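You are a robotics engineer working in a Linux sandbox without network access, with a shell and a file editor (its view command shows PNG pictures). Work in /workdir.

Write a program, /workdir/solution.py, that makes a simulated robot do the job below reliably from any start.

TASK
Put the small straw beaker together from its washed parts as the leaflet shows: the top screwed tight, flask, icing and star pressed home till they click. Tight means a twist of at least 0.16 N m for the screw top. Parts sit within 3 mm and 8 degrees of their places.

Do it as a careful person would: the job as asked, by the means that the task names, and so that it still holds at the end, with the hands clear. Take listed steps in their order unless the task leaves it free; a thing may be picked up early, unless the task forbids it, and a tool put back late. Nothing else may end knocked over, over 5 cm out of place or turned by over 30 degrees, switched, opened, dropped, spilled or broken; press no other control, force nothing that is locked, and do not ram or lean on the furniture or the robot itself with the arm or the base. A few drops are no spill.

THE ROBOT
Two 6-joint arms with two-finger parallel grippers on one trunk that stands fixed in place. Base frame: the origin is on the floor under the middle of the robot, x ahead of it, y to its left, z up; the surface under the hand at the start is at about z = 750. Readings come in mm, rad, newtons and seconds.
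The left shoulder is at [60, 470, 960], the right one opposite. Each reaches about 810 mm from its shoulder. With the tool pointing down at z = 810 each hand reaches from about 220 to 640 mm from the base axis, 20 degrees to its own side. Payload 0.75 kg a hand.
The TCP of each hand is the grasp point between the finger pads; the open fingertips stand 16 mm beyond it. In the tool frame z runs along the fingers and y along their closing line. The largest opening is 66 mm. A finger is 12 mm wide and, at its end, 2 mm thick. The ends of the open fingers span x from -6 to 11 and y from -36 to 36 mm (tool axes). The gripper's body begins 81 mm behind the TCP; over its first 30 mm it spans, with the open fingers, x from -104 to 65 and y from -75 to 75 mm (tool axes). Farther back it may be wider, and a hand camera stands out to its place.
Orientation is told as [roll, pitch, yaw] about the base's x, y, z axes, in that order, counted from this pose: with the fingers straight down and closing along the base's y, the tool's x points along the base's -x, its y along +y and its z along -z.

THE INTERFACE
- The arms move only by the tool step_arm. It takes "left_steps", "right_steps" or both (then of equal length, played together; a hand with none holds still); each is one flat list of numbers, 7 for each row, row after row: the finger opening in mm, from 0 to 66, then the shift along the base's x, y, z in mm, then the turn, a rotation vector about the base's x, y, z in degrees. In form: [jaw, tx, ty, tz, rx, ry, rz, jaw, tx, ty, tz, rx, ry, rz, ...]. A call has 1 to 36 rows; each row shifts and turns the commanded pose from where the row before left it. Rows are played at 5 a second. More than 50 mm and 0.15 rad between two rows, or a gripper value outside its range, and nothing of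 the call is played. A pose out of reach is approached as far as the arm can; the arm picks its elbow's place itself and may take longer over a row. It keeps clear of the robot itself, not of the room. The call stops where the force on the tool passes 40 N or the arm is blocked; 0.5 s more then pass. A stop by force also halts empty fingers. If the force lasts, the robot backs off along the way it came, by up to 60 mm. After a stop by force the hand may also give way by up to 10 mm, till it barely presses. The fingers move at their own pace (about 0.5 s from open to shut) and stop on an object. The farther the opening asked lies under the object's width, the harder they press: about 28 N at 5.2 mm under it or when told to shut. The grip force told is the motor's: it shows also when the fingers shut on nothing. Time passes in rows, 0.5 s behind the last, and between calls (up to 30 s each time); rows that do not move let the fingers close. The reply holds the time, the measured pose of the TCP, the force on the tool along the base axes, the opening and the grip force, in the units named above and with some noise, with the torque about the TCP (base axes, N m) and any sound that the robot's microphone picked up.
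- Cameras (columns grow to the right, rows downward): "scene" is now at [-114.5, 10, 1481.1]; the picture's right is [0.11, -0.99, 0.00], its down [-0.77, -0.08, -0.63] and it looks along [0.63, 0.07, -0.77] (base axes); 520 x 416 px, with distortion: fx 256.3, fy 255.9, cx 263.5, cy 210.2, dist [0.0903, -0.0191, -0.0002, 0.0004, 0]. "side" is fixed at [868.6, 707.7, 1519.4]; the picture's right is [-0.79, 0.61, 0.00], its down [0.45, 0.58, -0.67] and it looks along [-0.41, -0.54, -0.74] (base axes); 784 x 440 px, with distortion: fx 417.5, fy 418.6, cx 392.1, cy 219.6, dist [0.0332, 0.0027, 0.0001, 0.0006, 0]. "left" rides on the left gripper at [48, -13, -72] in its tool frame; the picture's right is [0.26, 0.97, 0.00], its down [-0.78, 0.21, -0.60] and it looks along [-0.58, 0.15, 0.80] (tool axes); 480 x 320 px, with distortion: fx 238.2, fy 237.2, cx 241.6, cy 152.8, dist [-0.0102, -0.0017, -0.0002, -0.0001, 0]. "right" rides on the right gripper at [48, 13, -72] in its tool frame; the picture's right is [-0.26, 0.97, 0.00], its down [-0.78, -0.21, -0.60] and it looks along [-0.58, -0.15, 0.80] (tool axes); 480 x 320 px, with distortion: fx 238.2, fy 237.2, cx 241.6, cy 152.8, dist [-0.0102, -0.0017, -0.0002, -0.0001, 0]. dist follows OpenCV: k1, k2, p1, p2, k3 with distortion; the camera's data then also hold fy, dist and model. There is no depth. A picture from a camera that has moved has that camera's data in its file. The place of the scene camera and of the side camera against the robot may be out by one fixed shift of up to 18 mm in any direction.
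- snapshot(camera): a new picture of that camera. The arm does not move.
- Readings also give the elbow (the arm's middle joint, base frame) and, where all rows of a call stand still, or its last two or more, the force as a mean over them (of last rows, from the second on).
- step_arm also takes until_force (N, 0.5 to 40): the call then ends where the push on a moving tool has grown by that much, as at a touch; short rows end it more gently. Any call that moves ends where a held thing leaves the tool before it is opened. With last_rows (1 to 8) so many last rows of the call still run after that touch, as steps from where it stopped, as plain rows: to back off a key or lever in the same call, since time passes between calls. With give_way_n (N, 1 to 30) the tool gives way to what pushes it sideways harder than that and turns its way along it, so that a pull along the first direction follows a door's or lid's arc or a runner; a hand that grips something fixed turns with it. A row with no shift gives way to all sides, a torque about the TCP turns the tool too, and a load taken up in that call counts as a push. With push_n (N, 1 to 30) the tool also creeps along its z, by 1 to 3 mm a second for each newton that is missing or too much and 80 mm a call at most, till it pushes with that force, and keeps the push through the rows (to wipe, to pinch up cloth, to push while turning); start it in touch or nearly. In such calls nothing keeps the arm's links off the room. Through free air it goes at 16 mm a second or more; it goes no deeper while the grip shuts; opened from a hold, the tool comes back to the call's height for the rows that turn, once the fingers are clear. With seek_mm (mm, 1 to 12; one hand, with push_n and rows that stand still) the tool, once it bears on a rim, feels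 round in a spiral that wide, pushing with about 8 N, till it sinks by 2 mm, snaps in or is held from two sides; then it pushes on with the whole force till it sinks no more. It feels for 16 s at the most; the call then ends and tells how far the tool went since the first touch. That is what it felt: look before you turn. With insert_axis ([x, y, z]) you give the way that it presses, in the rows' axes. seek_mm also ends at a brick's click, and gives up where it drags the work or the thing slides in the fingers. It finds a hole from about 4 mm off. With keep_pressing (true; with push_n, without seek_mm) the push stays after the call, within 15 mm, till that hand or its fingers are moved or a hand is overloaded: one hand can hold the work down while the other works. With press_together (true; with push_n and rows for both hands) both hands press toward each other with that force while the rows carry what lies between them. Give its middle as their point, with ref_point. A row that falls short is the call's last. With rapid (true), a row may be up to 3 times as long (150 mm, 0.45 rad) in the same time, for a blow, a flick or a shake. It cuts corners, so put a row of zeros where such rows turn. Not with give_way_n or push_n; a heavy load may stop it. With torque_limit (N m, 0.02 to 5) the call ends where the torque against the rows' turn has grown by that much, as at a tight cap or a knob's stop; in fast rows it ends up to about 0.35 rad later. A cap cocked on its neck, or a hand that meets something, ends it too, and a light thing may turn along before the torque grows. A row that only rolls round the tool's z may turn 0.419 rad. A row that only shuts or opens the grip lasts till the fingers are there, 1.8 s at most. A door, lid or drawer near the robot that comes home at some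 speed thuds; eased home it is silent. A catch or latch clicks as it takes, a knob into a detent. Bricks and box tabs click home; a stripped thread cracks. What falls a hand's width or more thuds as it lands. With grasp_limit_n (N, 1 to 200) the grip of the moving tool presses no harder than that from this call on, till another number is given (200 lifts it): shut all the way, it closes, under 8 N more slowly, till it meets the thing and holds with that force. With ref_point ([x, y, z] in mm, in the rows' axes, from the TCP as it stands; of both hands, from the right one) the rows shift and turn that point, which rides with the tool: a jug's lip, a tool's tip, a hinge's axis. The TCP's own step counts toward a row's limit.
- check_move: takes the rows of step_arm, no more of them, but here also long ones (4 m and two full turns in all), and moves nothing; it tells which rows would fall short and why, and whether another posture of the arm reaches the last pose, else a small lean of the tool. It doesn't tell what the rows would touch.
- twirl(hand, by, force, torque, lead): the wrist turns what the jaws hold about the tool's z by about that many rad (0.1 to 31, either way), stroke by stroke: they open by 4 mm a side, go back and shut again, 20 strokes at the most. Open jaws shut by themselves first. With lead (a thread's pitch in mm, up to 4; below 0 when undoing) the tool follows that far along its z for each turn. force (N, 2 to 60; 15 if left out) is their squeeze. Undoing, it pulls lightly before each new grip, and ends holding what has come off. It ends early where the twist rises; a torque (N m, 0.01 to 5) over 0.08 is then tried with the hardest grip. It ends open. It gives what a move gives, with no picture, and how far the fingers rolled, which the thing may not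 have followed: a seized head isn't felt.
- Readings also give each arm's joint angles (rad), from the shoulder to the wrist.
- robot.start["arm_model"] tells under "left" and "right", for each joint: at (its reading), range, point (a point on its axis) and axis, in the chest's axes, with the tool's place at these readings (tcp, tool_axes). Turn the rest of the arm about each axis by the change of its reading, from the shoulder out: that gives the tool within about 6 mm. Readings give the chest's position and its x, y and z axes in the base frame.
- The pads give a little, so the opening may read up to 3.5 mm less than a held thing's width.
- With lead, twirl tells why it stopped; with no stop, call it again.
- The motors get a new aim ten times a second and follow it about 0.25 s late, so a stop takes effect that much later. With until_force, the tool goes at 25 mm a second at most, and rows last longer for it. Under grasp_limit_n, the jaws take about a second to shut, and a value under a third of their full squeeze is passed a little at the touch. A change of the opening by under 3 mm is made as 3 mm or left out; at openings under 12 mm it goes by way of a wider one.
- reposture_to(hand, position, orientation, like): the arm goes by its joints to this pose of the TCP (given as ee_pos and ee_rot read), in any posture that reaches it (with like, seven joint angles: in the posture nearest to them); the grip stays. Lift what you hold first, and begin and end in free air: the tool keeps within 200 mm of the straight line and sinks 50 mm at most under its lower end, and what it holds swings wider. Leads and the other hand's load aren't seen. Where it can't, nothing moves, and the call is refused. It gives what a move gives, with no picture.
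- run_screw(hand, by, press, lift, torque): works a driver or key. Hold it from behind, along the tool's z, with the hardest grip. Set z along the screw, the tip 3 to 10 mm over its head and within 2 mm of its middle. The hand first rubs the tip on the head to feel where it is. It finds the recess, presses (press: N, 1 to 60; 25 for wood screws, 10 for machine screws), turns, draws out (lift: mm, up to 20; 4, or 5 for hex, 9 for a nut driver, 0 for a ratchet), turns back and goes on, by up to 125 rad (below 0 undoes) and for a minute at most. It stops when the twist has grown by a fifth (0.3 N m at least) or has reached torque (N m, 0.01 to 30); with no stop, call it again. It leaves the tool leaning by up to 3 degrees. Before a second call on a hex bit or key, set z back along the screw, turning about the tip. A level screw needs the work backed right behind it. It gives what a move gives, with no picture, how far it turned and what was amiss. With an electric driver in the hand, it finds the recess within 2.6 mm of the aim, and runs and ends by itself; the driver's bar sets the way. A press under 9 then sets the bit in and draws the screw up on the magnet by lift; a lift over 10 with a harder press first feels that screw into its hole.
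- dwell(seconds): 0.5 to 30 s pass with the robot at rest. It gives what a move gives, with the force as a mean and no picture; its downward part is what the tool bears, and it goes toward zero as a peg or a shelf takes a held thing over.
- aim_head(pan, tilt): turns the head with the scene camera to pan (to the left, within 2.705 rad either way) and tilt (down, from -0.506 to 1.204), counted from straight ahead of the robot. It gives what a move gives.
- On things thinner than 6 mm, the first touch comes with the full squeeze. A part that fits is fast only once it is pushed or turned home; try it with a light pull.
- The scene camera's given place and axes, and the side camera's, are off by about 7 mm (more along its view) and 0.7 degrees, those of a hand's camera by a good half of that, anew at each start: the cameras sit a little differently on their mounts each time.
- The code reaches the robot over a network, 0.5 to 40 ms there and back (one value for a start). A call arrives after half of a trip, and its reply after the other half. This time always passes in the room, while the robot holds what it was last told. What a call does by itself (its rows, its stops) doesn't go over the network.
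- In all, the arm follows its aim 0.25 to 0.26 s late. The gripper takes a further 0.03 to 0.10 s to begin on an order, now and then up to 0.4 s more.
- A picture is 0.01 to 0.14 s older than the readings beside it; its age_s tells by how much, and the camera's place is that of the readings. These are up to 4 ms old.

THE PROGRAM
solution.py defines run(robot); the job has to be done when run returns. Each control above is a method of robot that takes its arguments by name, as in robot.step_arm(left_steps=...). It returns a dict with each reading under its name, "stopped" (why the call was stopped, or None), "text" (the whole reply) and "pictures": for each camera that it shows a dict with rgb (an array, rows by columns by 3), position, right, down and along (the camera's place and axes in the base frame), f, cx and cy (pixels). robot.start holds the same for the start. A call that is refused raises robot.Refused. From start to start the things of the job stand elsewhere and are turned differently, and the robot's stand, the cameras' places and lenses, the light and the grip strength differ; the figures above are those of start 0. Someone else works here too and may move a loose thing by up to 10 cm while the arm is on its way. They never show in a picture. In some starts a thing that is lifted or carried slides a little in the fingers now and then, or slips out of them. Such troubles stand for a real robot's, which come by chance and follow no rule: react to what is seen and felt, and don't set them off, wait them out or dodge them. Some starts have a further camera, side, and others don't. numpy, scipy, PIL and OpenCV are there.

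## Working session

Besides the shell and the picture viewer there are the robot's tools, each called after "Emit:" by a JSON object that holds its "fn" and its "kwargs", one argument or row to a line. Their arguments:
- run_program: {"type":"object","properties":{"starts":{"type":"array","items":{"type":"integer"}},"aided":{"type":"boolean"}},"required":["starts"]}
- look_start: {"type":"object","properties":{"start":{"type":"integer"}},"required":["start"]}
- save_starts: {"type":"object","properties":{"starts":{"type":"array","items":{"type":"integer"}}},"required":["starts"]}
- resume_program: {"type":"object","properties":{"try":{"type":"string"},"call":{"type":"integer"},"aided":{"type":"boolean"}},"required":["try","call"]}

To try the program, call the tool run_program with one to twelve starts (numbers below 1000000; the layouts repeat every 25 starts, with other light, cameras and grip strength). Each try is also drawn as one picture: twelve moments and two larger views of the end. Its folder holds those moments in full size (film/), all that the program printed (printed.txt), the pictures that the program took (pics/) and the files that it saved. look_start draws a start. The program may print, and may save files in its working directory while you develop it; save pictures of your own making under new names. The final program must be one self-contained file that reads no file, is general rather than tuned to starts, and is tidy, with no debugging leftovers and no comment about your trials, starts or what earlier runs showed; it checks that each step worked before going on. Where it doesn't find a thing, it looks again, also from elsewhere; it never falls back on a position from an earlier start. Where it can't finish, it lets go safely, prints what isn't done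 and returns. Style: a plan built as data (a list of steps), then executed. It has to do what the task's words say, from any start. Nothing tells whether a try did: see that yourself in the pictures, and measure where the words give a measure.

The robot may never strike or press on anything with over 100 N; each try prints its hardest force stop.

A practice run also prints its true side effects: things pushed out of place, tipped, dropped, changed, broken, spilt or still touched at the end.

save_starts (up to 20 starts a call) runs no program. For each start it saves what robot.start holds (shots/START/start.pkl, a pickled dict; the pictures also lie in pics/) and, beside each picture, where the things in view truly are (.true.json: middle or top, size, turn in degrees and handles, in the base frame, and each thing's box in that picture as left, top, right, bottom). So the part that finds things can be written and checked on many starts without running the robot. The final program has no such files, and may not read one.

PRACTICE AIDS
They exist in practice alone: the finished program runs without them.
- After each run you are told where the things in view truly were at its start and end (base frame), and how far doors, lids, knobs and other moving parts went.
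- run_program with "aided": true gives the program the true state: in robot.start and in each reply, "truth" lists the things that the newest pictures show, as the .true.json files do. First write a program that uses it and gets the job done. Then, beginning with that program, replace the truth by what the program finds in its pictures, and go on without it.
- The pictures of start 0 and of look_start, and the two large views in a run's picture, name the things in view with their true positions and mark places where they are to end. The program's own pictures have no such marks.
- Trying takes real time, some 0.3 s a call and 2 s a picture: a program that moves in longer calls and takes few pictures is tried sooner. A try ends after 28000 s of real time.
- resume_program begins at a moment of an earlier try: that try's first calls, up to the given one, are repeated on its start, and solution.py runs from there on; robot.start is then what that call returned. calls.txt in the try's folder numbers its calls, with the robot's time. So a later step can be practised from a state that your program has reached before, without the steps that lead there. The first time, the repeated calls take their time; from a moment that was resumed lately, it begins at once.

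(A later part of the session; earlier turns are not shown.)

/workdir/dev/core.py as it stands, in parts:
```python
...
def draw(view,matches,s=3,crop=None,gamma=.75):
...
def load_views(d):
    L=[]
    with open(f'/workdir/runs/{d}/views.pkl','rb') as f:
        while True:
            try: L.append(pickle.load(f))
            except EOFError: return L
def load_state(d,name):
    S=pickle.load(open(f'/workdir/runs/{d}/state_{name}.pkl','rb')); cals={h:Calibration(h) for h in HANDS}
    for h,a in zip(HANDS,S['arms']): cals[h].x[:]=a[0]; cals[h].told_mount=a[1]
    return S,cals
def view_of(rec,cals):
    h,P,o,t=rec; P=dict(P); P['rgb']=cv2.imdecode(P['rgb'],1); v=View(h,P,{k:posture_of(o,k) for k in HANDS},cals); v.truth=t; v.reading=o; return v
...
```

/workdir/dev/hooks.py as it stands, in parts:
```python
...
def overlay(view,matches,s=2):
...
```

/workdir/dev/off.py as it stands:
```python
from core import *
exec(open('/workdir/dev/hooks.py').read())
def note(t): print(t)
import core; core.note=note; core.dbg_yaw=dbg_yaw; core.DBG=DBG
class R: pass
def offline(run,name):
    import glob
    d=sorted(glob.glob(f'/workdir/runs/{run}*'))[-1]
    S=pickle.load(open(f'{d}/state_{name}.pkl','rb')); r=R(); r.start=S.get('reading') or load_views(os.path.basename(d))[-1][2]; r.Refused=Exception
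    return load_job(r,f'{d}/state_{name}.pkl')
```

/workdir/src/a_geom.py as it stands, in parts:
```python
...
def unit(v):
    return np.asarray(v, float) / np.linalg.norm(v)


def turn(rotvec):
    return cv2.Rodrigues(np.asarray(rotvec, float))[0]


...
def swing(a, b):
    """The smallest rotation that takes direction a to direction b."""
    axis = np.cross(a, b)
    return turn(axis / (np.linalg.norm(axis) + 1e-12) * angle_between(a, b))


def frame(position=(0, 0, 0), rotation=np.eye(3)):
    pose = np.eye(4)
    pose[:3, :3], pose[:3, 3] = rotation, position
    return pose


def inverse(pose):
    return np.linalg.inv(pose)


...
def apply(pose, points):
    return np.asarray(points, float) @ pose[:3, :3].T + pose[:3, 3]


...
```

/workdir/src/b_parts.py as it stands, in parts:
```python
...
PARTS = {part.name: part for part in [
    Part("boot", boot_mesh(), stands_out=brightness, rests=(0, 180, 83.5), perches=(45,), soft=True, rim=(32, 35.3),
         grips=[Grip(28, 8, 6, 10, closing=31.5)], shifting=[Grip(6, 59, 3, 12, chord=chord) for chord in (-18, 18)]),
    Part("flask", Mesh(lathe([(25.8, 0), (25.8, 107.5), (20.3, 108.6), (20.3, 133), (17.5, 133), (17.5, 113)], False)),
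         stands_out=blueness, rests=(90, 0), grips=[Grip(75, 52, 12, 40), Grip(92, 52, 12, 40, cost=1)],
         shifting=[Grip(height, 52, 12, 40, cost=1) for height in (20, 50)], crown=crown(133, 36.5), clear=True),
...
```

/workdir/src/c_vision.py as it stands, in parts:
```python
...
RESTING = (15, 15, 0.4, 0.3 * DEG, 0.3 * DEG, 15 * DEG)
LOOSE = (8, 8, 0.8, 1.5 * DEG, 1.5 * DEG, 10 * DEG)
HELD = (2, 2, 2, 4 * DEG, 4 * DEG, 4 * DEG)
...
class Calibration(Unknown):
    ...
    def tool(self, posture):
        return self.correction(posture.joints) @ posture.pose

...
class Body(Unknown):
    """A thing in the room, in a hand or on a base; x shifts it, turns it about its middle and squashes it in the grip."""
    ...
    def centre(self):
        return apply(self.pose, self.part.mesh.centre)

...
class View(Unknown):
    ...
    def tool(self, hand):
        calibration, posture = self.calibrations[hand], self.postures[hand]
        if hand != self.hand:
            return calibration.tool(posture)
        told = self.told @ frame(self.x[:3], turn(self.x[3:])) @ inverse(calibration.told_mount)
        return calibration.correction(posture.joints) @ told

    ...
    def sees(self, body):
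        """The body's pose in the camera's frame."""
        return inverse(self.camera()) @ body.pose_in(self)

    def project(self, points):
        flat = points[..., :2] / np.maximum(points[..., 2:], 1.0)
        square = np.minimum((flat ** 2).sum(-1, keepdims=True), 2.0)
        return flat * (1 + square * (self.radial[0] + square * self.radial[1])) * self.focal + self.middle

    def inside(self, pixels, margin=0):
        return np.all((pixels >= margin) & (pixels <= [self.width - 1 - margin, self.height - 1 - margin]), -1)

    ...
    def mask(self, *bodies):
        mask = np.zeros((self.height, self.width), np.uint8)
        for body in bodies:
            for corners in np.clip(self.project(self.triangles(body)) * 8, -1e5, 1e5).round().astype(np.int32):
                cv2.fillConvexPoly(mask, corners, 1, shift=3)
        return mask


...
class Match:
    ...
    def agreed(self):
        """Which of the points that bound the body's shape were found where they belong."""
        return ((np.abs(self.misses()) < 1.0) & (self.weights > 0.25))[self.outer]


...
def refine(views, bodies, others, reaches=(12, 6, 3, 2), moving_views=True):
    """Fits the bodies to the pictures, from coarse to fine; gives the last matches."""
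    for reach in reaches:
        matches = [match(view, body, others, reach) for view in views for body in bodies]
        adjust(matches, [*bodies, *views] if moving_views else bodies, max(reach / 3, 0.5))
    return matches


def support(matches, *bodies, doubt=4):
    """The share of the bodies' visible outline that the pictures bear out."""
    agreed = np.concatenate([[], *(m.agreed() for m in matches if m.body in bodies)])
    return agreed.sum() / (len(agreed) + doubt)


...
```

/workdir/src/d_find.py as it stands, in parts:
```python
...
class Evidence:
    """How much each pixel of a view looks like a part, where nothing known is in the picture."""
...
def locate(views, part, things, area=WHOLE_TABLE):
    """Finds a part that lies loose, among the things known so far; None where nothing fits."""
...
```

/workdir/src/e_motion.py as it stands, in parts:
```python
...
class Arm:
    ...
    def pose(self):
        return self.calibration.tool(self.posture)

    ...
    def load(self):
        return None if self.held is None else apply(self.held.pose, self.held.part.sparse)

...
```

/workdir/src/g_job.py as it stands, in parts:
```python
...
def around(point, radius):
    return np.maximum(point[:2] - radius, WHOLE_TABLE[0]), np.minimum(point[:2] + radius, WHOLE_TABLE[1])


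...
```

```bash
cd /workdir && cat src/c_vision.py
```

```text
# ---------------------------------------------------------------- fitting models to pictures

RESTING = (15, 15, 0.4, 0.3 * DEG, 0.3 * DEG, 15 * DEG)
LOOSE = (8, 8, 0.8, 1.5 * DEG, 1.5 * DEG, 10 * DEG)
HELD = (2, 2, 2, 4 * DEG, 4 * DEG, 4 * DEG)


class Unknown:
    """Numbers to be estimated, with the spread that is expected of them around zero."""

    def __init__(self, spread):
        self.spread = np.array(spread, float)
        self.x = np.zeros(len(spread))


@dataclass
class Posture:
    """An arm as its motors tell it."""
    pose: np.ndarray
    joints: np.ndarray
    width: float


class Calibration(Unknown):
    """How an arm and its camera differ from their readings: base pose, joint zeros, camera mount."""

    def __init__(self, hand):
        super().__init__([6, 6, 3, DEG, DEG, 1.5 * DEG, DEG, DEG, 2 * DEG, 2 * DEG, 2 * DEG,
                          2.5, 2.5, 6, 0.6 * DEG, 0.6 * DEG, 0.6 * DEG])
        self.hand = hand
        self.told_mount = None

    def base(self):
        rotation, shoulder = turn(self.x[3:6]), SHOULDER[self.hand]
        return frame(shoulder + self.x[:3] - rotation @ shoulder, rotation)

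    def zeros(self):
        return np.append(0, self.x[6:11])

    def correction(self, joints):
        true = self.base() @ forward(self.hand, joints + self.zeros())[0]
        return true @ inverse(forward(self.hand, joints)[0])

    def tool(self, posture):
        return self.correction(posture.joints) @ posture.pose

    def mount(self):
        return self.told_mount @ frame(self.x[11:14], turn(self.x[14:17]))


class Body(Unknown):
    """A thing in the room, in a hand or on a base; x shifts it, turns it about its middle and squashes it in the grip."""

    def __init__(self, part, home, spread=RESTING, hand=None, squash=0.0, base=None):
        super().__init__([*spread, 0.1 if hand and part.soft else 1e-4])
        self.x[6] = squash
        self.part, self.home, self.hand, self.base = part, home, hand, base
        self.pivot = apply(home, part.mesh.centre)

    @property
    def pose(self):
        rotation = turn(self.x[3:6])
        pose = frame(self.pivot + self.x[:3] - rotation @ self.pivot, rotation) @ self.home
        return self.base.pose @ pose if self.base else pose

    @property
    def centre(self):
        return apply(self.pose, self.part.mesh.centre)

    def anew(self, spread):
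        return Body(self.part, self.pose, spread, self.hand, self.x[6])

    def pose_in(self, view):
        return view.tool(self.hand) @ np.diag([1, 1 - self.x[6], 1, 1]) @ self.pose if self.hand else self.pose


class HandPiece:
    """A finger (side 1 or -1), placed by the opening read with each picture, or the gripper's body (side 0)."""

    def __init__(self, hand, side):
        self.part, self.hand, self.side = HAND_PIECES[side], hand, side
        self.base = None

    def pose_in(self, view):
        return view.tool(self.hand) @ frame(self.side * view.postures[self.hand].width / 2 * Y)


class View(Unknown):
    """A hand camera's picture; x is the small error of the pose that it was taken from."""

    def __init__(self, hand, picture, postures, calibrations):
        super().__init__([0.3, 0.3, 0.3, 0.06 * DEG, 0.06 * DEG, 0.06 * DEG])
        self.hand, self.postures, self.calibrations = hand, postures, calibrations
        axes = np.column_stack([picture["right"], picture["down"], picture["along"]])
        self.told = frame(picture["position"], Rotation.from_matrix(axes).as_matrix())
        self.focal = np.array([picture["f"], picture.get("fy", picture["f"])])
        self.middle = np.array([picture["cx"], picture["cy"]])
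        self.radial = picture.get("dist", (0, 0))[:2]
        self.height, self.width = picture["rgb"].shape[:2]
        self.fingers = [HandPiece(hand, side) for side in (-1, 1)]
        self.hands = self.fingers + [HandPiece(OTHER[hand], side) for side in (-1, 0, 1)]
        self.rgb = balanced(picture["rgb"])

    def tool(self, hand):
        calibration, posture = self.calibrations[hand], self.postures[hand]
        if hand != self.hand:
            return calibration.tool(posture)
        told = self.told @ frame(self.x[:3], turn(self.x[3:])) @ inverse(calibration.told_mount)
        return calibration.correction(posture.joints) @ told

    def camera(self):
        return self.tool(self.hand) @ self.calibrations[self.hand].mount()

    def sees(self, body):
        """The body's pose in the camera's frame."""
        return inverse(self.camera()) @ body.pose_in(self)

    def project(self, points):
        flat = points[..., :2] / np.maximum(points[..., 2:], 1.0)
        square = np.minimum((flat ** 2).sum(-1, keepdims=True), 2.0)
        return flat * (1 + square * (self.radial[0] + square * self.radial[1])) * self.focal + self.middle

    def inside(self, pixels, margin=0):
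        return np.all((pixels >= margin) & (pixels <= [self.width - 1 - margin, self.height - 1 - margin]), -1)

    def shows(self, body):
        """Whether some of the body is within the picture, and near enough to be of use."""
        points = apply(self.sees(body), body.part.sparse)
        return (self.inside(self.project(points), 4) & (points[:, 2] > 20) & (points[:, 2] < 700)).any()

    def triangles(self, body):
        """The body's faces that are turned to the camera, in the camera's frame."""
        pose, mesh = self.sees(body), body.part.mesh
        corners = apply(pose, mesh.vertices)[mesh.faces[mesh.facing(inverse(pose)[:3, 3])]]
        return corners[corners[:, :, 2].min(1) > 3]

    def mask(self, *bodies):
        mask = np.zeros((self.height, self.width), np.uint8)
        for body in bodies:
            for corners in np.clip(self.project(self.triangles(body)) * 8, -1e5, 1e5).round().astype(np.int32):
                cv2.fillConvexPoly(mask, corners, 1, shift=3)
        return mask


def balanced(rgb):
    """The picture with its commonest colour, the table's, made neutral."""
    rgb = rgb.astype(np.float32)
    pixels = rgb[::4, ::4].reshape(-1, 3)
    light = pixels.mean(1)
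    pixels = pixels[(light >= np.percentile(light, 45)) & (light < 245)]
    if len(pixels) == 0:
        return rgb
    level = np.median(pixels.mean(1))
    cast = np.median(pixels / (pixels.mean(1, keepdims=True) + 1e-3), axis=0)
    return (rgb / np.maximum(cast, 0.3) * (120 / max(level, 20))).astype(np.float32)


def likeness(rgb, part):
    """From 0 to 1: how much these colours are the part's."""
    ratio = chroma(rgb) / part.colour
    strength = np.clip((np.abs(ratio) - 0.25) / 0.35, 0, 1)
    return strength * np.exp(-(np.angle(ratio) / 0.35) ** 4)


def covered(points, triangles, slack):
    """Which points, in the camera's frame, lie behind one of the triangles."""
    if len(points) == 0:
        return np.zeros(0, bool)
    rays = points / points[:, 2:]
    flat = triangles[:, :, :2] / triangles[:, :, 2:]
    near = np.all((flat.max(1) >= rays[:, :2].min(0)) & (flat.min(1) <= rays[:, :2].max(0)), 1)
    triangles = triangles[near & (np.abs(np.linalg.det(triangles)) > 1e-3)]
    shares = np.linalg.inv(triangles).astype(np.float32)
    a, b, c = (rays.astype(np.float32) @ shares[:, :, k].T for k in range(3))
    return ((a >= 0) & (b >= 0) & (c >= 0) & ((a + b + c) * (points[:, 2:] - slack) > 1)).any(1)


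def outline(view, body, others):
    """Visible points of the body's edges, their normals in the picture, and which bound its shape."""
    pose, mesh = view.sees(body), body.part.mesh
    front = mesh.facing(inverse(pose)[:3, 3])[mesh.sides]
    ends = apply(pose, mesh.vertices)[mesh.edges]
    rim = front[:, 0] != front[:, 1]
    chosen = np.flatnonzero((rim | (mesh.sharp & front.all(1))) & (ends[:, :, 2].min(1) > 3))
    lengths = np.linalg.norm(np.diff(view.project(ends[chosen]), axis=1)[:, 0], axis=1)
    total = np.cumsum(np.minimum(lengths, 600))
    marks = np.arange(1.5, total[-1] if len(total) else 0, 3.0)
    slot = np.searchsorted(total, marks)
    share = ((total[slot] - marks) / np.minimum(lengths[slot], 600))[:, None]
    edge = chosen[slot]
    points = ends[edge, 0] * share + ends[edge, 1] * (1 - share)
    planes = np.cross(ends[edge, 0], ends[edge, 1])
    planes *= -np.sign((planes * apply(pose, mesh.middles[mesh.sides[edge, 0]])).sum(1))[:, None]
    normals = planes[:, :2] / (np.linalg.norm(planes[:, :2], axis=1, keepdims=True) + 1e-9)
    keep = view.inside(view.project(points), 4) & body.part.trusted(apply(inverse(pose), points))
    points, normals, edge, share = points[keep], normals[keep], edge[keep], share[keep]
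    step = np.c_[normals / view.focal, np.zeros(len(points))] * points[:, 2:]
    own = view.triangles(body)
    keep = ~covered(points + 0.05 * step, own, 0.6)
    others = [view.triangles(other) for other in others if other.part is not body.part]
    for side in (-2.5, 2.5) if others else ():
        keep &= ~covered(points + side * step, np.vstack(others), -1.5)
    outer = rim[edge] & ~covered(points + 1.5 * step, own, -1e4)
    return apply(inverse(pose), points[keep]), normals[keep], outer[keep]


@dataclass
class Match:
    """Points of a body's edges and the lines in a picture that they were found on."""
    view: View
    body: Body
    points: np.ndarray
    normals: np.ndarray
    found: np.ndarray
    weights: np.ndarray
    outer: np.ndarray

    def misses(self):
        pixels = self.view.project(apply(self.view.sees(self.body), self.points))
        return ((pixels - self.found) * self.normals).sum(1)

    def agreed(self):
        """Which of the points that bound the body's shape were found where they belong."""
        return ((np.abs(self.misses()) < 1.0) & (self.weights > 0.25))[self.outer]


def match(view, body, others, reach):
    """Looks for each edge point along its normal, up to reach pixels off."""
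    part = body.part
    points, normals, outer = outline(view, body, [*others, *view.hands])
    if reach > 3 and not part.clear:
        points, normals, outer = points[outer], normals[outer], outer[outer]
    pixels = view.project(apply(view.sees(body), points))
    if len(points) == 0:
        return Match(view, body, points, normals, pixels, np.zeros(0), outer)
    offsets = np.arange(-reach - 3, reach + 3.1, 0.5)
    lines = pixels[:, None] + offsets[:, None] * normals[:, None]
    along = (normals[:, ::-1] * [-1, 1])[:, None]
    colours = sum(cv2.remap(view.rgb, (lines + k * along).astype(np.float32), None, cv2.INTER_CUBIC,
                            borderMode=cv2.BORDER_REPLICATE) for k in (-1, 0, 1)) / 3
    within, beyond = colours[:, 3:-9], colours[:, 9:-3]
    slope = colours[:, 7:-5] - colours[:, 5:-7]
    change = beyond - within
    change -= 0.6 * change.mean(-1, keepdims=True)
    contrast = np.linalg.norm(change, axis=-1)
    steepness = np.maximum((slope * change).sum(-1) / (contrast + 1e-6), 0)
    if part.colour is None:
        fitting = np.where(part.stands_out(np.maximum(within, 0)) > part.stands_out(np.maximum(beyond, 0)), 1.0, 0.1)
    else:
        fitting = likeness(colours[:, 2:-10], part) * (1 - 0.6 * likeness(colours[:, 10:-2], part))
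    fitting = np.where(outer[:, None], fitting, 0.4)
    offsets = offsets[6:-6]
    peak = np.zeros(steepness.shape, bool)
    peak[:, 1:-1] = (steepness[:, 1:-1] >= steepness[:, :-2]) & (steepness[:, 1:-1] > steepness[:, 2:])
    quality = peak * fitting * steepness / (steepness + 6)
    best = np.clip(np.argmax(quality * np.exp(-0.5 * (offsets / reach) ** 2), 1), 1, len(offsets) - 2)
    rows = np.arange(len(points))
    before, top, after = (steepness[rows, best + k] for k in (-1, 0, 1))
    offset = offsets[best] + 0.25 * np.clip((after - before) / (2 * top - before - after + 1e-6), -1, 1)
    weights = np.where(top > 2.5, quality[rows, best], 0)
    return Match(view, body, points, normals, pixels + offset[:, None] * normals, weights, outer)


def adjust(matches, unknowns, tolerance=0.7, rounds=3):
    """Robust least squares of the unknowns on the matched edges; gives their covariance."""
    sizes = np.cumsum([0] + [len(unknown.x) for unknown in unknowns])
    columns = {id(unknown): np.arange(a, b) for unknown, a, b in zip(unknowns, sizes, sizes[1:])}
    prior = np.concatenate([unknown.spread for unknown in unknowns]) ** -2.0
    matches = [m for m in matches if len(m.points)]
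    links = [sensitivity(m, [u for u in unknowns if bears_on(u, m)]) for m in matches]
    for _ in range(rounds):
        normal = np.diag(prior)
        gradient = prior * np.concatenate([unknown.x for unknown in unknowns])
        for m, (used, link) in zip(matches, links):
            if not used:
                continue
            seen = apply(m.view.sees(m.body), m.points)
            pull = m.normals * m.view.focal / seen[:, 2:]
            pull = np.c_[pull, -(pull * seen[:, :2]).sum(1) / seen[:, 2]]
            jacobian = (pull[:, :, None] * np.c_[seen, np.ones(len(seen))][:, None]).reshape(-1, 12) @ link
            misses = ((m.view.project(seen) - m.found) * m.normals).sum(1)
            weights = m.weights / (1 + (misses / tolerance) ** 2) ** 2 / max(tolerance, 0.8) ** 2
            index = np.concatenate([columns[id(unknown)] for unknown in used])
            normal[np.ix_(index, index)] += jacobian.T @ (jacobian * weights[:, None])
            gradient[index] += jacobian.T @ (misses * weights)
        step = np.linalg.solve(normal, -gradient)
        for unknown in unknowns:
            unknown.x += step[columns[id(unknown)]]
    return np.linalg.inv(normal)


def bears_on(unknown, m):
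    if isinstance(unknown, Calibration):
        return unknown.hand in (m.view.hand, m.body.hand)
    return unknown is m.view or unknown is m.body or unknown is m.body.base


def sensitivity(m, unknowns, step=1e-5):
    """How the body moves in the camera's frame with each of the unknown numbers."""
    back, changes = inverse(m.view.sees(m.body)), []
    for unknown in unknowns:
        for k in range(len(unknown.x)):
            unknown.x[k] += step
            changes.append((m.view.sees(m.body) @ back - np.eye(4))[:3].ravel() / step)
            unknown.x[k] -= step
    return unknowns, np.array(changes).T


def refine(views, bodies, others, reaches=(12, 6, 3, 2), moving_views=True):
    """Fits the bodies to the pictures, from coarse to fine; gives the last matches."""
    for reach in reaches:
        matches = [match(view, body, others, reach) for view in views for body in bodies]
        adjust(matches, [*bodies, *views] if moving_views else bodies, max(reach / 3, 0.5))
    return matches


def support(matches, *bodies, doubt=4):
    """The share of the bodies' visible outline that the pictures bear out."""
    agreed = np.concatenate([[], *(m.agreed() for m in matches if m.body in bodies)])
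    return agreed.sum() / (len(agreed) + doubt)


def calibrate_mount(view):
    """Places the camera on its hand where the fingers' outlines lie on the strongest edges of the picture."""
    calibration, tried = view.calibrations[view.hand], []
    for start in itertools.product(range(-6, 7, 4), range(-6, 7, 4), range(-18, 19, 6)):
        calibration.x[11:] = [*start, 0, 0, 0]
        for reach in (12, 8, 4, 2):
            matches = [match(view, finger, [], reach) for finger in view.fingers]
            adjust(matches, [calibration], reach / 3, 2)
        tried.append((np.concatenate([m.agreed() * m.weights[m.outer] ** 3 for m in matches]).mean(), list(calibration.x)))
    calibration.x[:] = max(tried)[1]
    return tried  #dbg
```

```bash
cd /workdir/dev && cat > t24.py <<'EOF'
from off import *
run='076_start530'
job=offline(run,'flask'); L=load_views(run); cals={a.hand:a.calibration for a in job.arms}
FL=PARTS['flask']; OVER=frame(107.5*Z,turn(np.pi*X))
others=[b for n,b in job.things.items() if n!='flask']
ims=[]
def both(views,pose,spread,hand=None):
    for tag,P in (('as is',pose),('over',pose@OVER)):
        b=Body(FL,P,spread,hand); m=refine(views,[b],others,(14,8,4,2),moving_views=False)
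        a=np.concatenate([k.agreed() for k in m])
        print(tag,f"{support(m,b):.2f} n {len(a)} agreed {a.sum()}",b.centre.round(1),b.x[:3].round(1))
        ims.append(overlay(views[0],m,1.5) if False else draw(views[0],m,2))
for k in range(17,25): print(k,L[k][0],L[k][2]['t'])
v=view_of(L[18],cals)
body=locate([v],FL,job.things,around(job.things['flask'].centre,130))
print('view 18'); both([v],body.pose,RESTING)
v=view_of(L[19],cals); print('view 19'); both([v],body.pose,LOOSE)
b=Body(FL,body.pose,LOOSE); refine([v],[b],others)
v=view_of(L[20],cals); T=v.tool('left'); P=b.pose.copy(); P[2,3]=851
print('view 20'); held=inverse(T)@frame([523.9,223.6,851],P[:3,:3]); both([v],held,HELD,'left')
vs=[view_of(L[k],cals) for k in (21,22,23)]
print('views 21-23'); both(vs,held,HELD,'left')
cv2.imwrite('/workdir/view/a.png',np.vstack([np.hstack(ims[k:k+2]) for k in range(0,len(ims),2)])[::2,::2] if False else cv2.resize(np.vstack([np.hstack(ims[k:k+2]) for k in range(0,len(ims),2)]),None,fx=.7,fy=.7,interpolation=cv2.INTER_AREA))
EOF
timeout 300 python t24.py 2>&1 | grep -v guess
```

```text
17 left 129.4
18 left 136.7
19 left 146.3
20 left 162.3
21 right 181.4
22 right 185.5
23 left 185.5
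24 left 243.3
view 18
Traceback (most recent call last):
  File "/workdir/dev/t24.py", line 16, in <module>
    print('view 18'); both([v],body.pose,RESTING)
                               ^^^^^^^^^
AttributeError: 'NoneType' object has no attribute 'pose'
```

```bash
cd /workdir/dev && sed -i "s/^body=locate.*/print(job.things['flask'].centre); body=locate([v],FL,job.things,around(np.array([494.,200,776]),130)); body=Body(FL,frame([578,260,776]-66.5*unit(np.array([.83,.56,0])),swing(Z,unit(np.array([.83,.56,0])))))/" t24.py && timeout 300 python t24.py 2>&1
```

```text
17 left 129.4
18 left 136.7
19 left 146.3
20 left 162.3
21 right 181.4
22 right 185.5
23 left 185.5
24 left 243.3
[494.11 196.17 776.05]
    guess flask share 0.75 support 0.58 at [578. 260. 776.] axis [ 0.83  0.56 -0.  ]
    guess flask share 0.69 support 0.49 at [576. 259. 776.] axis [-0.83 -0.56 -0.  ]
    guess flask share 0.63 support 0.17 at [603. 271. 817.] axis [ 0. -0.  1.]
    guess flask share 0.23 support 0.06 at [521. 163. 776.] axis [0.21 0.98 0.  ]
    guess flask share 0.23 support 0.02 at [522. 163. 775.] axis [ 0.19  0.98 -0.01]
    guess flask share 0.22 support 0.42 at [481. 114. 817.] axis [0. 0. 1.]
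    guess flask share 0.22 support 0.40 at [478. 117. 817.] axis [-0.08  0.07  0.99]
    guess flask share 0.19 support 0.05 at [523. 159. 776.] axis [-0.17 -0.98  0.  ]
    guess flask share 0.19 support 0.01 at [522. 160. 776.] axis [-0.2  -0.98 -0.04]
view 18
as is 0.52 n 158 agreed 84 [577.8 260.4 776.5] [-0.2  0.4  0.5]
over 0.52 n 181 agreed 97 [555.  245.2 776.8] [-1.8 -0.6  0.8]
view 19
as is 0.70 n 127 agreed 92 [581.8 261.9 777. ] [3.8 1.9 1. ]
over 0.65 n 133 agreed 89 [561.  248.1 776. ] [ 4.2  2.4 -0. ]
view 20
as is 0.43 n 196 agreed 87 [-5.2  0.2  9. ] [-0.3  1.4  0.4]
over 0.34 n 232 agreed 81 [-29.1   0.2  18.2] [-0.4  1.3  0.5]
views 21-23
as is 0.56 n 431 agreed 243 [-1.7 -0.2  6.5] [ 3.2  1.1 -2.1]
over 0.53 n 467 agreed 250 [-24.8  -0.1  15.6] [ 4.   1.1 -2.2]
```

View /workdir/view/a.png

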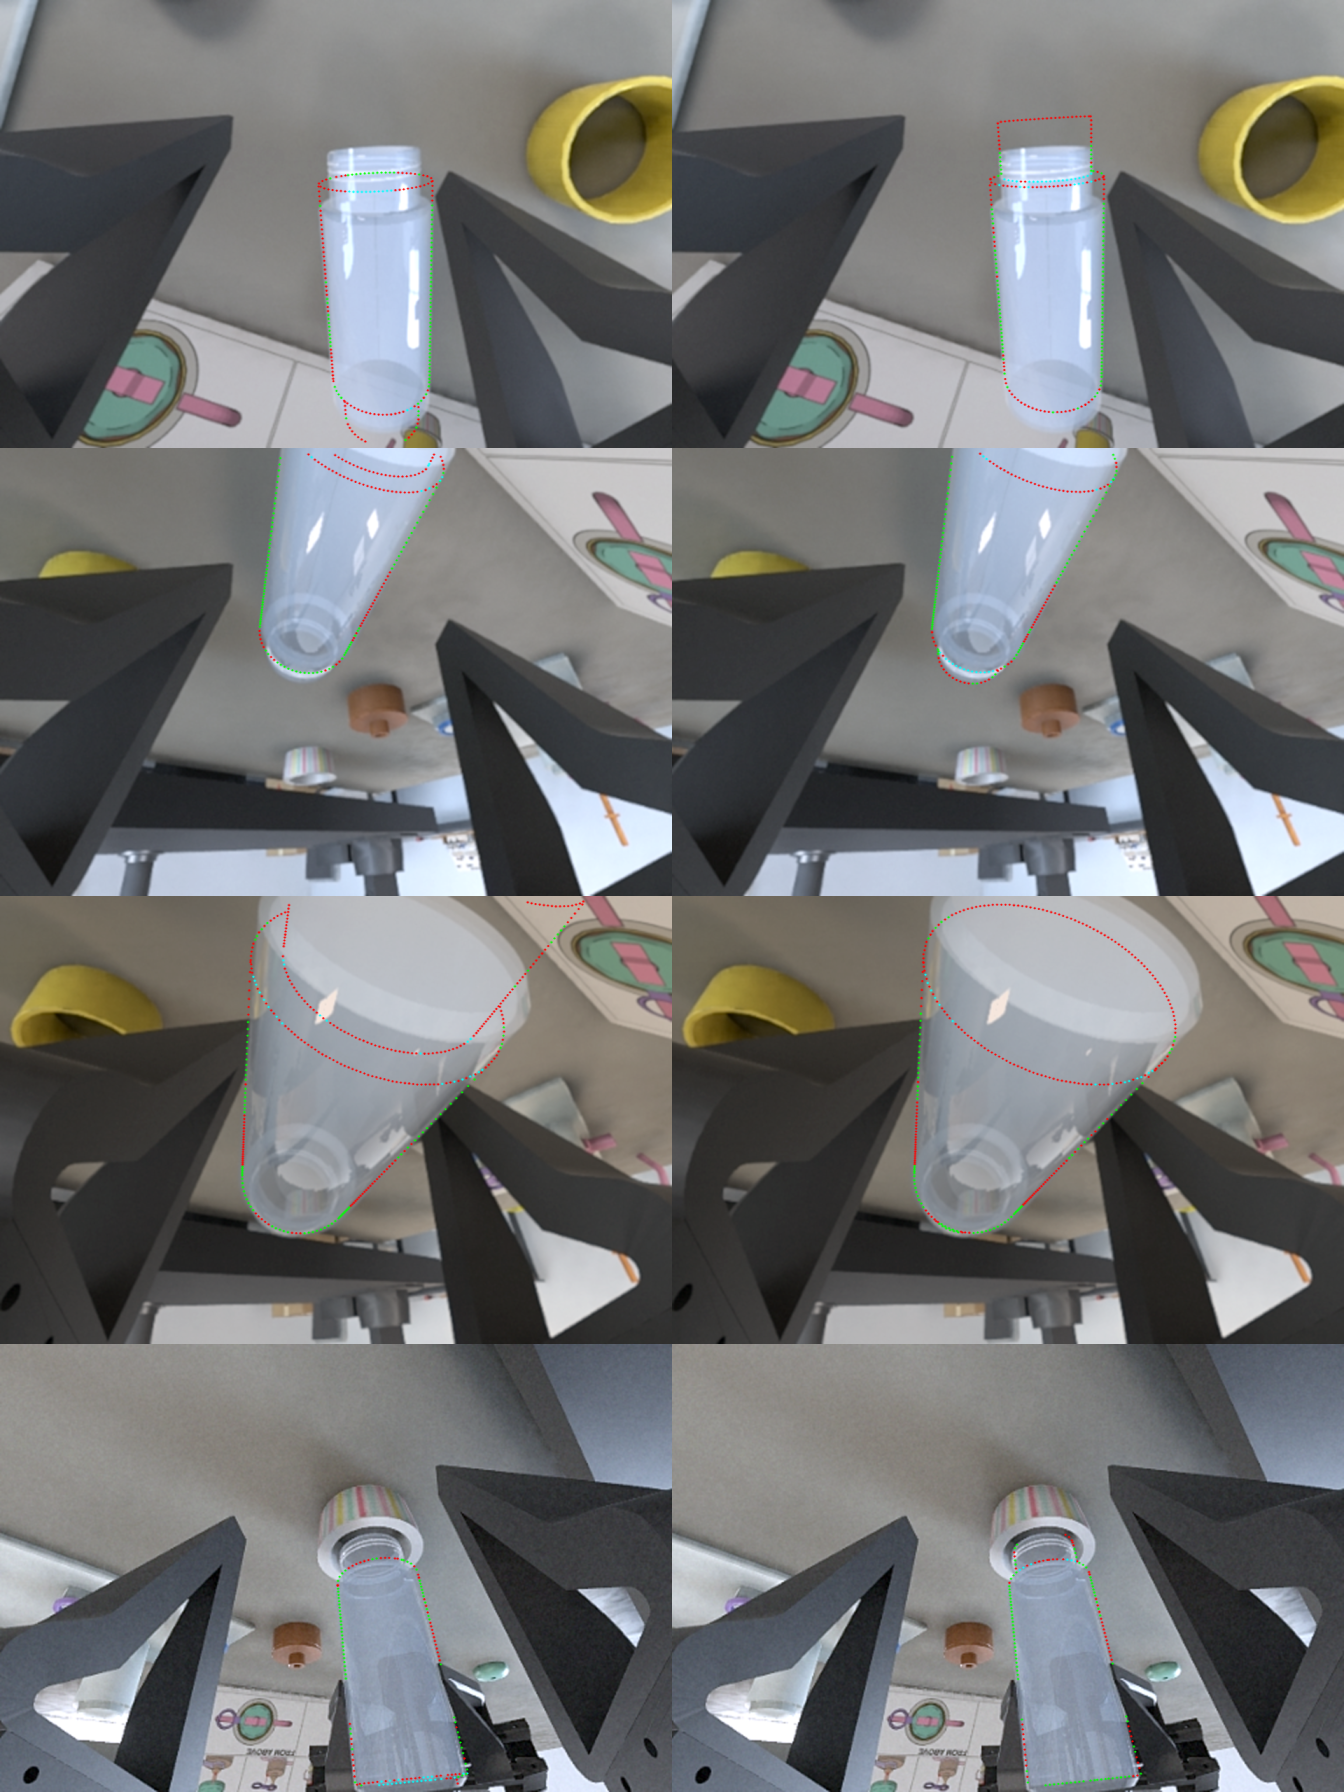

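```bash
cd /workdir/dev && cat > t24.py <<'EOF'
from off import *
run='076_start530'
job=offline(run,'flask'); L=load_views(run); cals={a.hand:a.calibration for a in job.arms}
FL=PARTS['flask']; OVER=frame(133*Z,turn(np.pi*X))
others=[b for n,b in job.things.items() if n!='flask']
def both(views,pose,spread,hand=None,reaches=(14,8,4,2)):
    for tag,P in (('as is',pose),('over ',pose@OVER)):
        out=[]
        for s in (-32,-24,-16,-8,0,8,16,24,32):
            t=time.time(); b=Body(FL,P@frame(s*Z),spread,hand); m=refine(views,[b],others,reaches,moving_views=False)
            out.append(f"{s:+d}:{support(m,b,doubt=20):.2f}({apply(inverse(P),b.pose[:3,3])[2]:+.0f})")
        print(tag,' '.join(out),f'{time.time()-t:.2f}s')
v=view_of(L[18],cals)
body=Body(FL,frame([578,260,776]-66.5*unit(np.array([.83,.56,0])),swing(Z,unit(np.array([.83,.56,0])))))
print('view 18'); both([v],body.pose,RESTING)
v=view_of(L[19],cals); print('view 19'); both([v],body.pose,LOOSE)
b=Body(FL,body.pose,LOOSE); refine([v],[b],others)
v=view_of(L[20],cals); T=v.tool('left'); P=b.pose.copy(); P[2,3]=851
print('view 20'); held=inverse(T)@frame([523.9,223.6,851],P[:3,:3]); both([v],held,HELD,'left')
vs=[view_of(L[k],cals) for k in (21,22,23)]
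print('views 21-23'); both(vs,held,HELD,'left')
EOF
timeout 300 python t24.py 2>&1 | grep -v guess; grep -h "flask at" ../runs/07[56]_*/notes.txt | awk '{print $3}' | sort | uniq -c | tail -50 | tr '\n' ' '
```

```text
view 18
as is -32:0.23(-30) -24:0.37(-17) -16:0.50(-14) -8:0.45(-7) +0:0.47(+0) +8:0.52(+10) +16:0.49(+13) +24:0.54(+21) +32:0.60(+26) 0.06s
over  -32:0.39(-29) -24:0.52(-20) -16:0.51(-16) -8:0.56(-9) +0:0.49(+2) +8:0.60(+8) +16:0.66(+14) +24:0.44(+24) +32:0.39(+32) 0.06s
view 19
as is -32:0.37(-33) -24:0.44(-22) -16:0.52(-12) -8:0.56(-6) +0:0.63(+4) +8:0.75(+10) +16:0.75(+10) +24:0.81(+15) +32:0.75(+39) 0.06s
over  -32:0.74(-34) -24:0.57(-23) -16:0.60(-18) -8:0.82(-0) +0:0.80(+0) +8:0.81(+1) +16:0.77(+14) +24:0.67(+20) +32:0.51(+29) 0.06s
view 20
as is -32:0.32(-30) -24:0.33(-24) -16:0.35(-14) -8:0.40(-8) +0:0.40(-0) +8:0.49(+7) +16:0.29(+14) +24:0.79(+22) +32:0.57(+32) 0.09s
over  -32:0.67(-30) -24:0.66(-24) -16:0.65(-15) -8:0.55(-8) +0:0.45(+2) +8:0.72(+9) +16:0.52(+17) +24:0.34(+23) +32:0.31(+33) 0.08s
views 21-23
as is -32:0.40(-32) -24:0.42(-21) -16:0.36(-15) -8:0.43(-7) +0:0.54(+4) +8:0.51(+8) +16:0.55(+16) +24:0.47(+24) +32:0.46(+29) 0.21s
over  -32:0.47(-30) -24:0.47(-22) -16:0.48(-14) -8:0.51(-4) +0:0.48(+0) +8:0.60(+10) +16:0.52(+17) +24:0.56(+20) +32:0.38(+32) 0.21s
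      1 0.44       3 0.45       2 0.46       2 0.47       1 0.48       1 0.49       2 0.50       6 0.51       2 0.52       6 0.53       3 0.54       4 0.55       6 0.56       1 0.57       6 0.58       2 0.59       5 0.60       1 0.61       3 0.62       3 0.63       3 0.64       5 0.65       2 0.66       3 0.67       7 0.68       4 0.69       4 0.70       4 0.71       5 0.72       9 0.73       4 0.74       5 0.75       4 0.77       2 0.78       1 0.79       3 0.80       3 0.81      10 0.82       3 0.83       2 0.85       4 0.86       1 0.87       2 0.88       1 0.89       1 0.91       1 0.92       3 0.93       2 0.94       1 0.96      13 attempt: 
```

```bash
cd /workdir/dev && cat > t25.py <<'EOF'
from off import *
import sys,glob
core.note=lambda t:None
FL=PARTS['flask']; OVER=frame(133*Z,turn(np.pi*X))
runs=[os.path.basename(d) for d in sorted(glob.glob('/workdir/runs/07[26]_*')+glob.glob('/workdir/runs/06[5-9]_*')) if os.path.exists(d+'/state_flask.pkl') and os.path.exists(d+'/views.pkl')]
runs=runs[int(sys.argv[1])::2][-13:]
R=[]
for run in runs:
    try: S,cals=load_state(run,'flask')
    except Exception as e: continue
    L=load_views(run); things={n:Body(PARTS[n],P) for n,P in S['things'].items()}
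    S0,_=load_state(run,'surveyed'); things={n:Body(PARTS[n],P) for n,P in S0['things'].items()}
    if 'flask' not in things: continue
    true=things['flask']; others=[b for n,b in things.items() if n!='flask']
    V=[view_of(r,cals) for r in L[:12]]
    V=[v for v in V if v.inside(v.project(apply(v.sees(true),FL.sparse)),4).all() and v.sees(true)[2,3]>0]
    V.sort(key=lambda v:np.linalg.norm(v.sees(true)[:3,3]))
    for vs in [[v] for v in V[:2]]+[V[:2]]*(len(V)>1):
        ev=[Evidence(v,FL,[b for b in others if b.part.name!='board']) for v in vs]
        rows=[]
        for way,P in enumerate((true.pose,true.pose@OVER)):
            for s in range(-32,33,8):
                b=Body(FL,P@frame(s*Z),RESTING); m=refine(vs,[b],others,(14,8,4,2),moving_views=False)
                ag=np.concatenate([k.agreed() for k in m]); z=np.concatenate([k.points[k.outer][:,2] for k in m]); ends=(z>106)|(z<1)
                reg=[(e.map*v.mask(b)[...,None]).sum((0,1)) for e,v in zip(ev,vs)]
                rows.append((way,apply(inverse(true.pose),b.centre)[2]-66.5,support(m,b,doubt=20),ag[ends].sum()/(ends.sum()+10),*np.sum(reg,0)))
        R.append((run,len(vs),np.array(rows)))
pickle.dump(R,open(f'/tmp/fl{sys.argv[1]}.pkl','wb'))
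EOF
(timeout 280 python t25.py 0 & timeout 280 python t25.py 1; wait) 2>&1 | tail; cat > t26.py <<'EOF'
import pickle,numpy as np
R=sum((pickle.load(open(f'/tmp/fl{k}.pkl','rb')) for k in (0,1)),[])
def reg(r,th): 
    x=r[:,4]-th*r[:,5]; return x/np.abs(x).max()
def reg2(r):
    th=.5*(r[:,4]/r[:,5]).max(); x=r[:,4]-th*r[:,5]; return x/np.abs(x).max()
S={'support':lambda r:r[:,2],'ends':lambda r:r[:,3],'reg.3':lambda r:reg(r,.3),'reg2':reg2,'sup+reg2':lambda r:r[:,2]+reg2(r),'ends+reg2':lambda r:r[:,3]+reg2(r),'sup+2reg2':lambda r:r[:,2]+2*reg2(r)}
for n in (1,2):
  for k,f in S.items():
    M=np.array([f(r)[r[:,0]==0].max()-f(r)[r[:,0]==1].max() for _,m,r in R if m==n]); E=np.array([abs(r[f(r).argmax(),1]) for _,m,r in R if m==n])
    print(n,k,len(M),'wrong',(M<0).sum(),'margin',np.sort(M)[:5].round(2),np.median(M).round(2),'axial err',np.sort(E)[-4:].round(0))
EOF
python t26.py
```

```text
1 support 32 wrong 5 margin [-0.16 -0.12 -0.07 -0.05 -0.02] 0.09 axial err [ 5.  5.  6. 26.]
1 ends 32 wrong 9 margin [-0.22 -0.21 -0.12 -0.11 -0.05] 0.08 axial err [ 5.  6.  6. 26.]
1 reg.3 32 wrong 4 margin [-0.44 -0.03 -0.02 -0.    0.01] 0.03 axial err [ 8. 10. 11. 26.]
1 reg2 32 wrong 2 margin [-0.04 -0.03  0.    0.01  0.01] nan axial err [29. 31. 32. 32.]
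1 sup+reg2 32 wrong 2 margin [-0.19 -0.19  0.02  0.03  0.04] nan axial err [29. 31. 32. 32.]
1 ends+reg2 32 wrong 5 margin [-0.25 -0.24 -0.04 -0.04 -0.02] nan axial err [29. 31. 32. 32.]
1 sup+2reg2 32 wrong 2 margin [-0.22 -0.21  0.05  0.07  0.08] nan axial err [29. 31. 32. 32.]
2 support 16 wrong 1 margin [-0.17  0.04  0.04  0.04  0.09] 0.11 axial err [1. 1. 1. 6.]
2 ends 16 wrong 1 margin [-0.27  0.02  0.03  0.05  0.07] 0.13 axial err [1. 1. 1. 6.]
2 reg.3 16 wrong 1 margin [-0.02  0.01  0.02  0.02  0.02] 0.04 axial err [1. 1. 2. 6.]
2 reg2 16 wrong 1 margin [-0.03  0.01  0.03  0.03  0.04] 0.05 axial err [1. 1. 1. 6.]
2 sup+reg2 16 wrong 1 margin [-0.23  0.05  0.09  0.12  0.14] 0.17 axial err [1. 1. 1. 6.]
2 ends+reg2 16 wrong 1 margin [-0.3   0.04  0.07  0.1   0.15] 0.19 axial err [1. 1. 1. 6.]
2 sup+2reg2 16 wrong 1 margin [-0.26  0.07  0.12  0.16  0.19] 0.22 axial err [1. 1. 1. 6.]/workdir/dev/t26.py:6: RuntimeWarning: invalid value encountered in divide
  th=.5*(r[:,4]/r[:,5]).max(); x=r[:,4]-th*r[:,5]; return x/np.abs(x).max()
```

```bash
cd /workdir/dev && cat >> t26.py <<'EOF'
for run,m,r in R:
    f=S['support'](r); M=f[r[:,0]==0].max()-f[r[:,0]==1].max()
    if M<0.03: print(run,m,round(M,2),'sup',f[r[:,0]==0].round(2),f[r[:,0]==1].round(2),'reg',reg2(r)[r[:,0]==0].max().round(2),reg2(r)[r[:,0]==1].max().round(2),'vis',r[4,4:].round())
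EOF
python t26.py 2>/dev/null | tail -n +15
```

```text
076_start527 1 0.03 sup [0.3  0.41 0.41 0.38 0.39 0.38 0.42 0.28 0.24] [0.21 0.24 0.29 0.29 0.3  0.37 0.39 0.37 0.32] reg 1.0 1.0 vis [ 920. 1663.]
076_start530 1 -0.12 sup [0.33 0.35 0.57 0.57 0.57 0.58 0.59 0.62 0.59] [0.39 0.38 0.49 0.73 0.73 0.73 0.73 0.45 0.4 ] reg 0.96 1.0 vis [1929. 1983.]
076_start530 1 -0.16 sup [0.38 0.56 0.55 0.57 0.57 0.57 0.53 0.55 0.47] [0.37 0.44 0.43 0.7  0.71 0.71 0.73 0.55 0.42] reg 0.97 1.0 vis [1638. 1699.]
076_start530 2 -0.17 sup [0.41 0.59 0.64 0.64 0.64 0.64 0.62 0.67 0.66] [0.48 0.46 0.47 0.83 0.83 0.83 0.84 0.54 0.46] reg 0.97 1.0 vis [3565. 3685.]
076_start538 1 0.02 sup [0.21 0.28 0.31 0.31 0.31 0.29 0.04 0.   0.  ] [0.   0.   0.   0.   0.12 0.24 0.11 0.29 0.26] reg nan nan vis [51. 55.]
072_start477 1 -0.02 sup [0.38 0.36 0.39 0.4  0.36 0.37 0.37 0.36 0.31] [0.26 0.32 0.34 0.32 0.36 0.42 0.27 0.33 0.41] reg 1.0 0.94 vis [ 854. 1713.]
072_start479 1 0.02 sup [0.28 0.33 0.2  0.35 0.34 0.1  0.16 0.   0.  ] [0.   0.   0.   0.16 0.13 0.28 0.31 0.24 0.33] reg nan nan vis [333. 349.]
076_start533 1 -0.07 sup [0.   0.   0.   0.   0.   0.   0.   0.11 0.07] [0.14 0.18 0.   0.   0.   0.   0.   0.   0.  ] reg nan nan vis [0. 0.]
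076_start540 1 -0.05 sup [0.5  0.5  0.64 0.66 0.64 0.66 0.57 0.57 0.52] [0.48 0.48 0.49 0.53 0.71 0.53 0.58 0.55 0.57] reg 1.0 0.94 vis [2293. 2397.]
```

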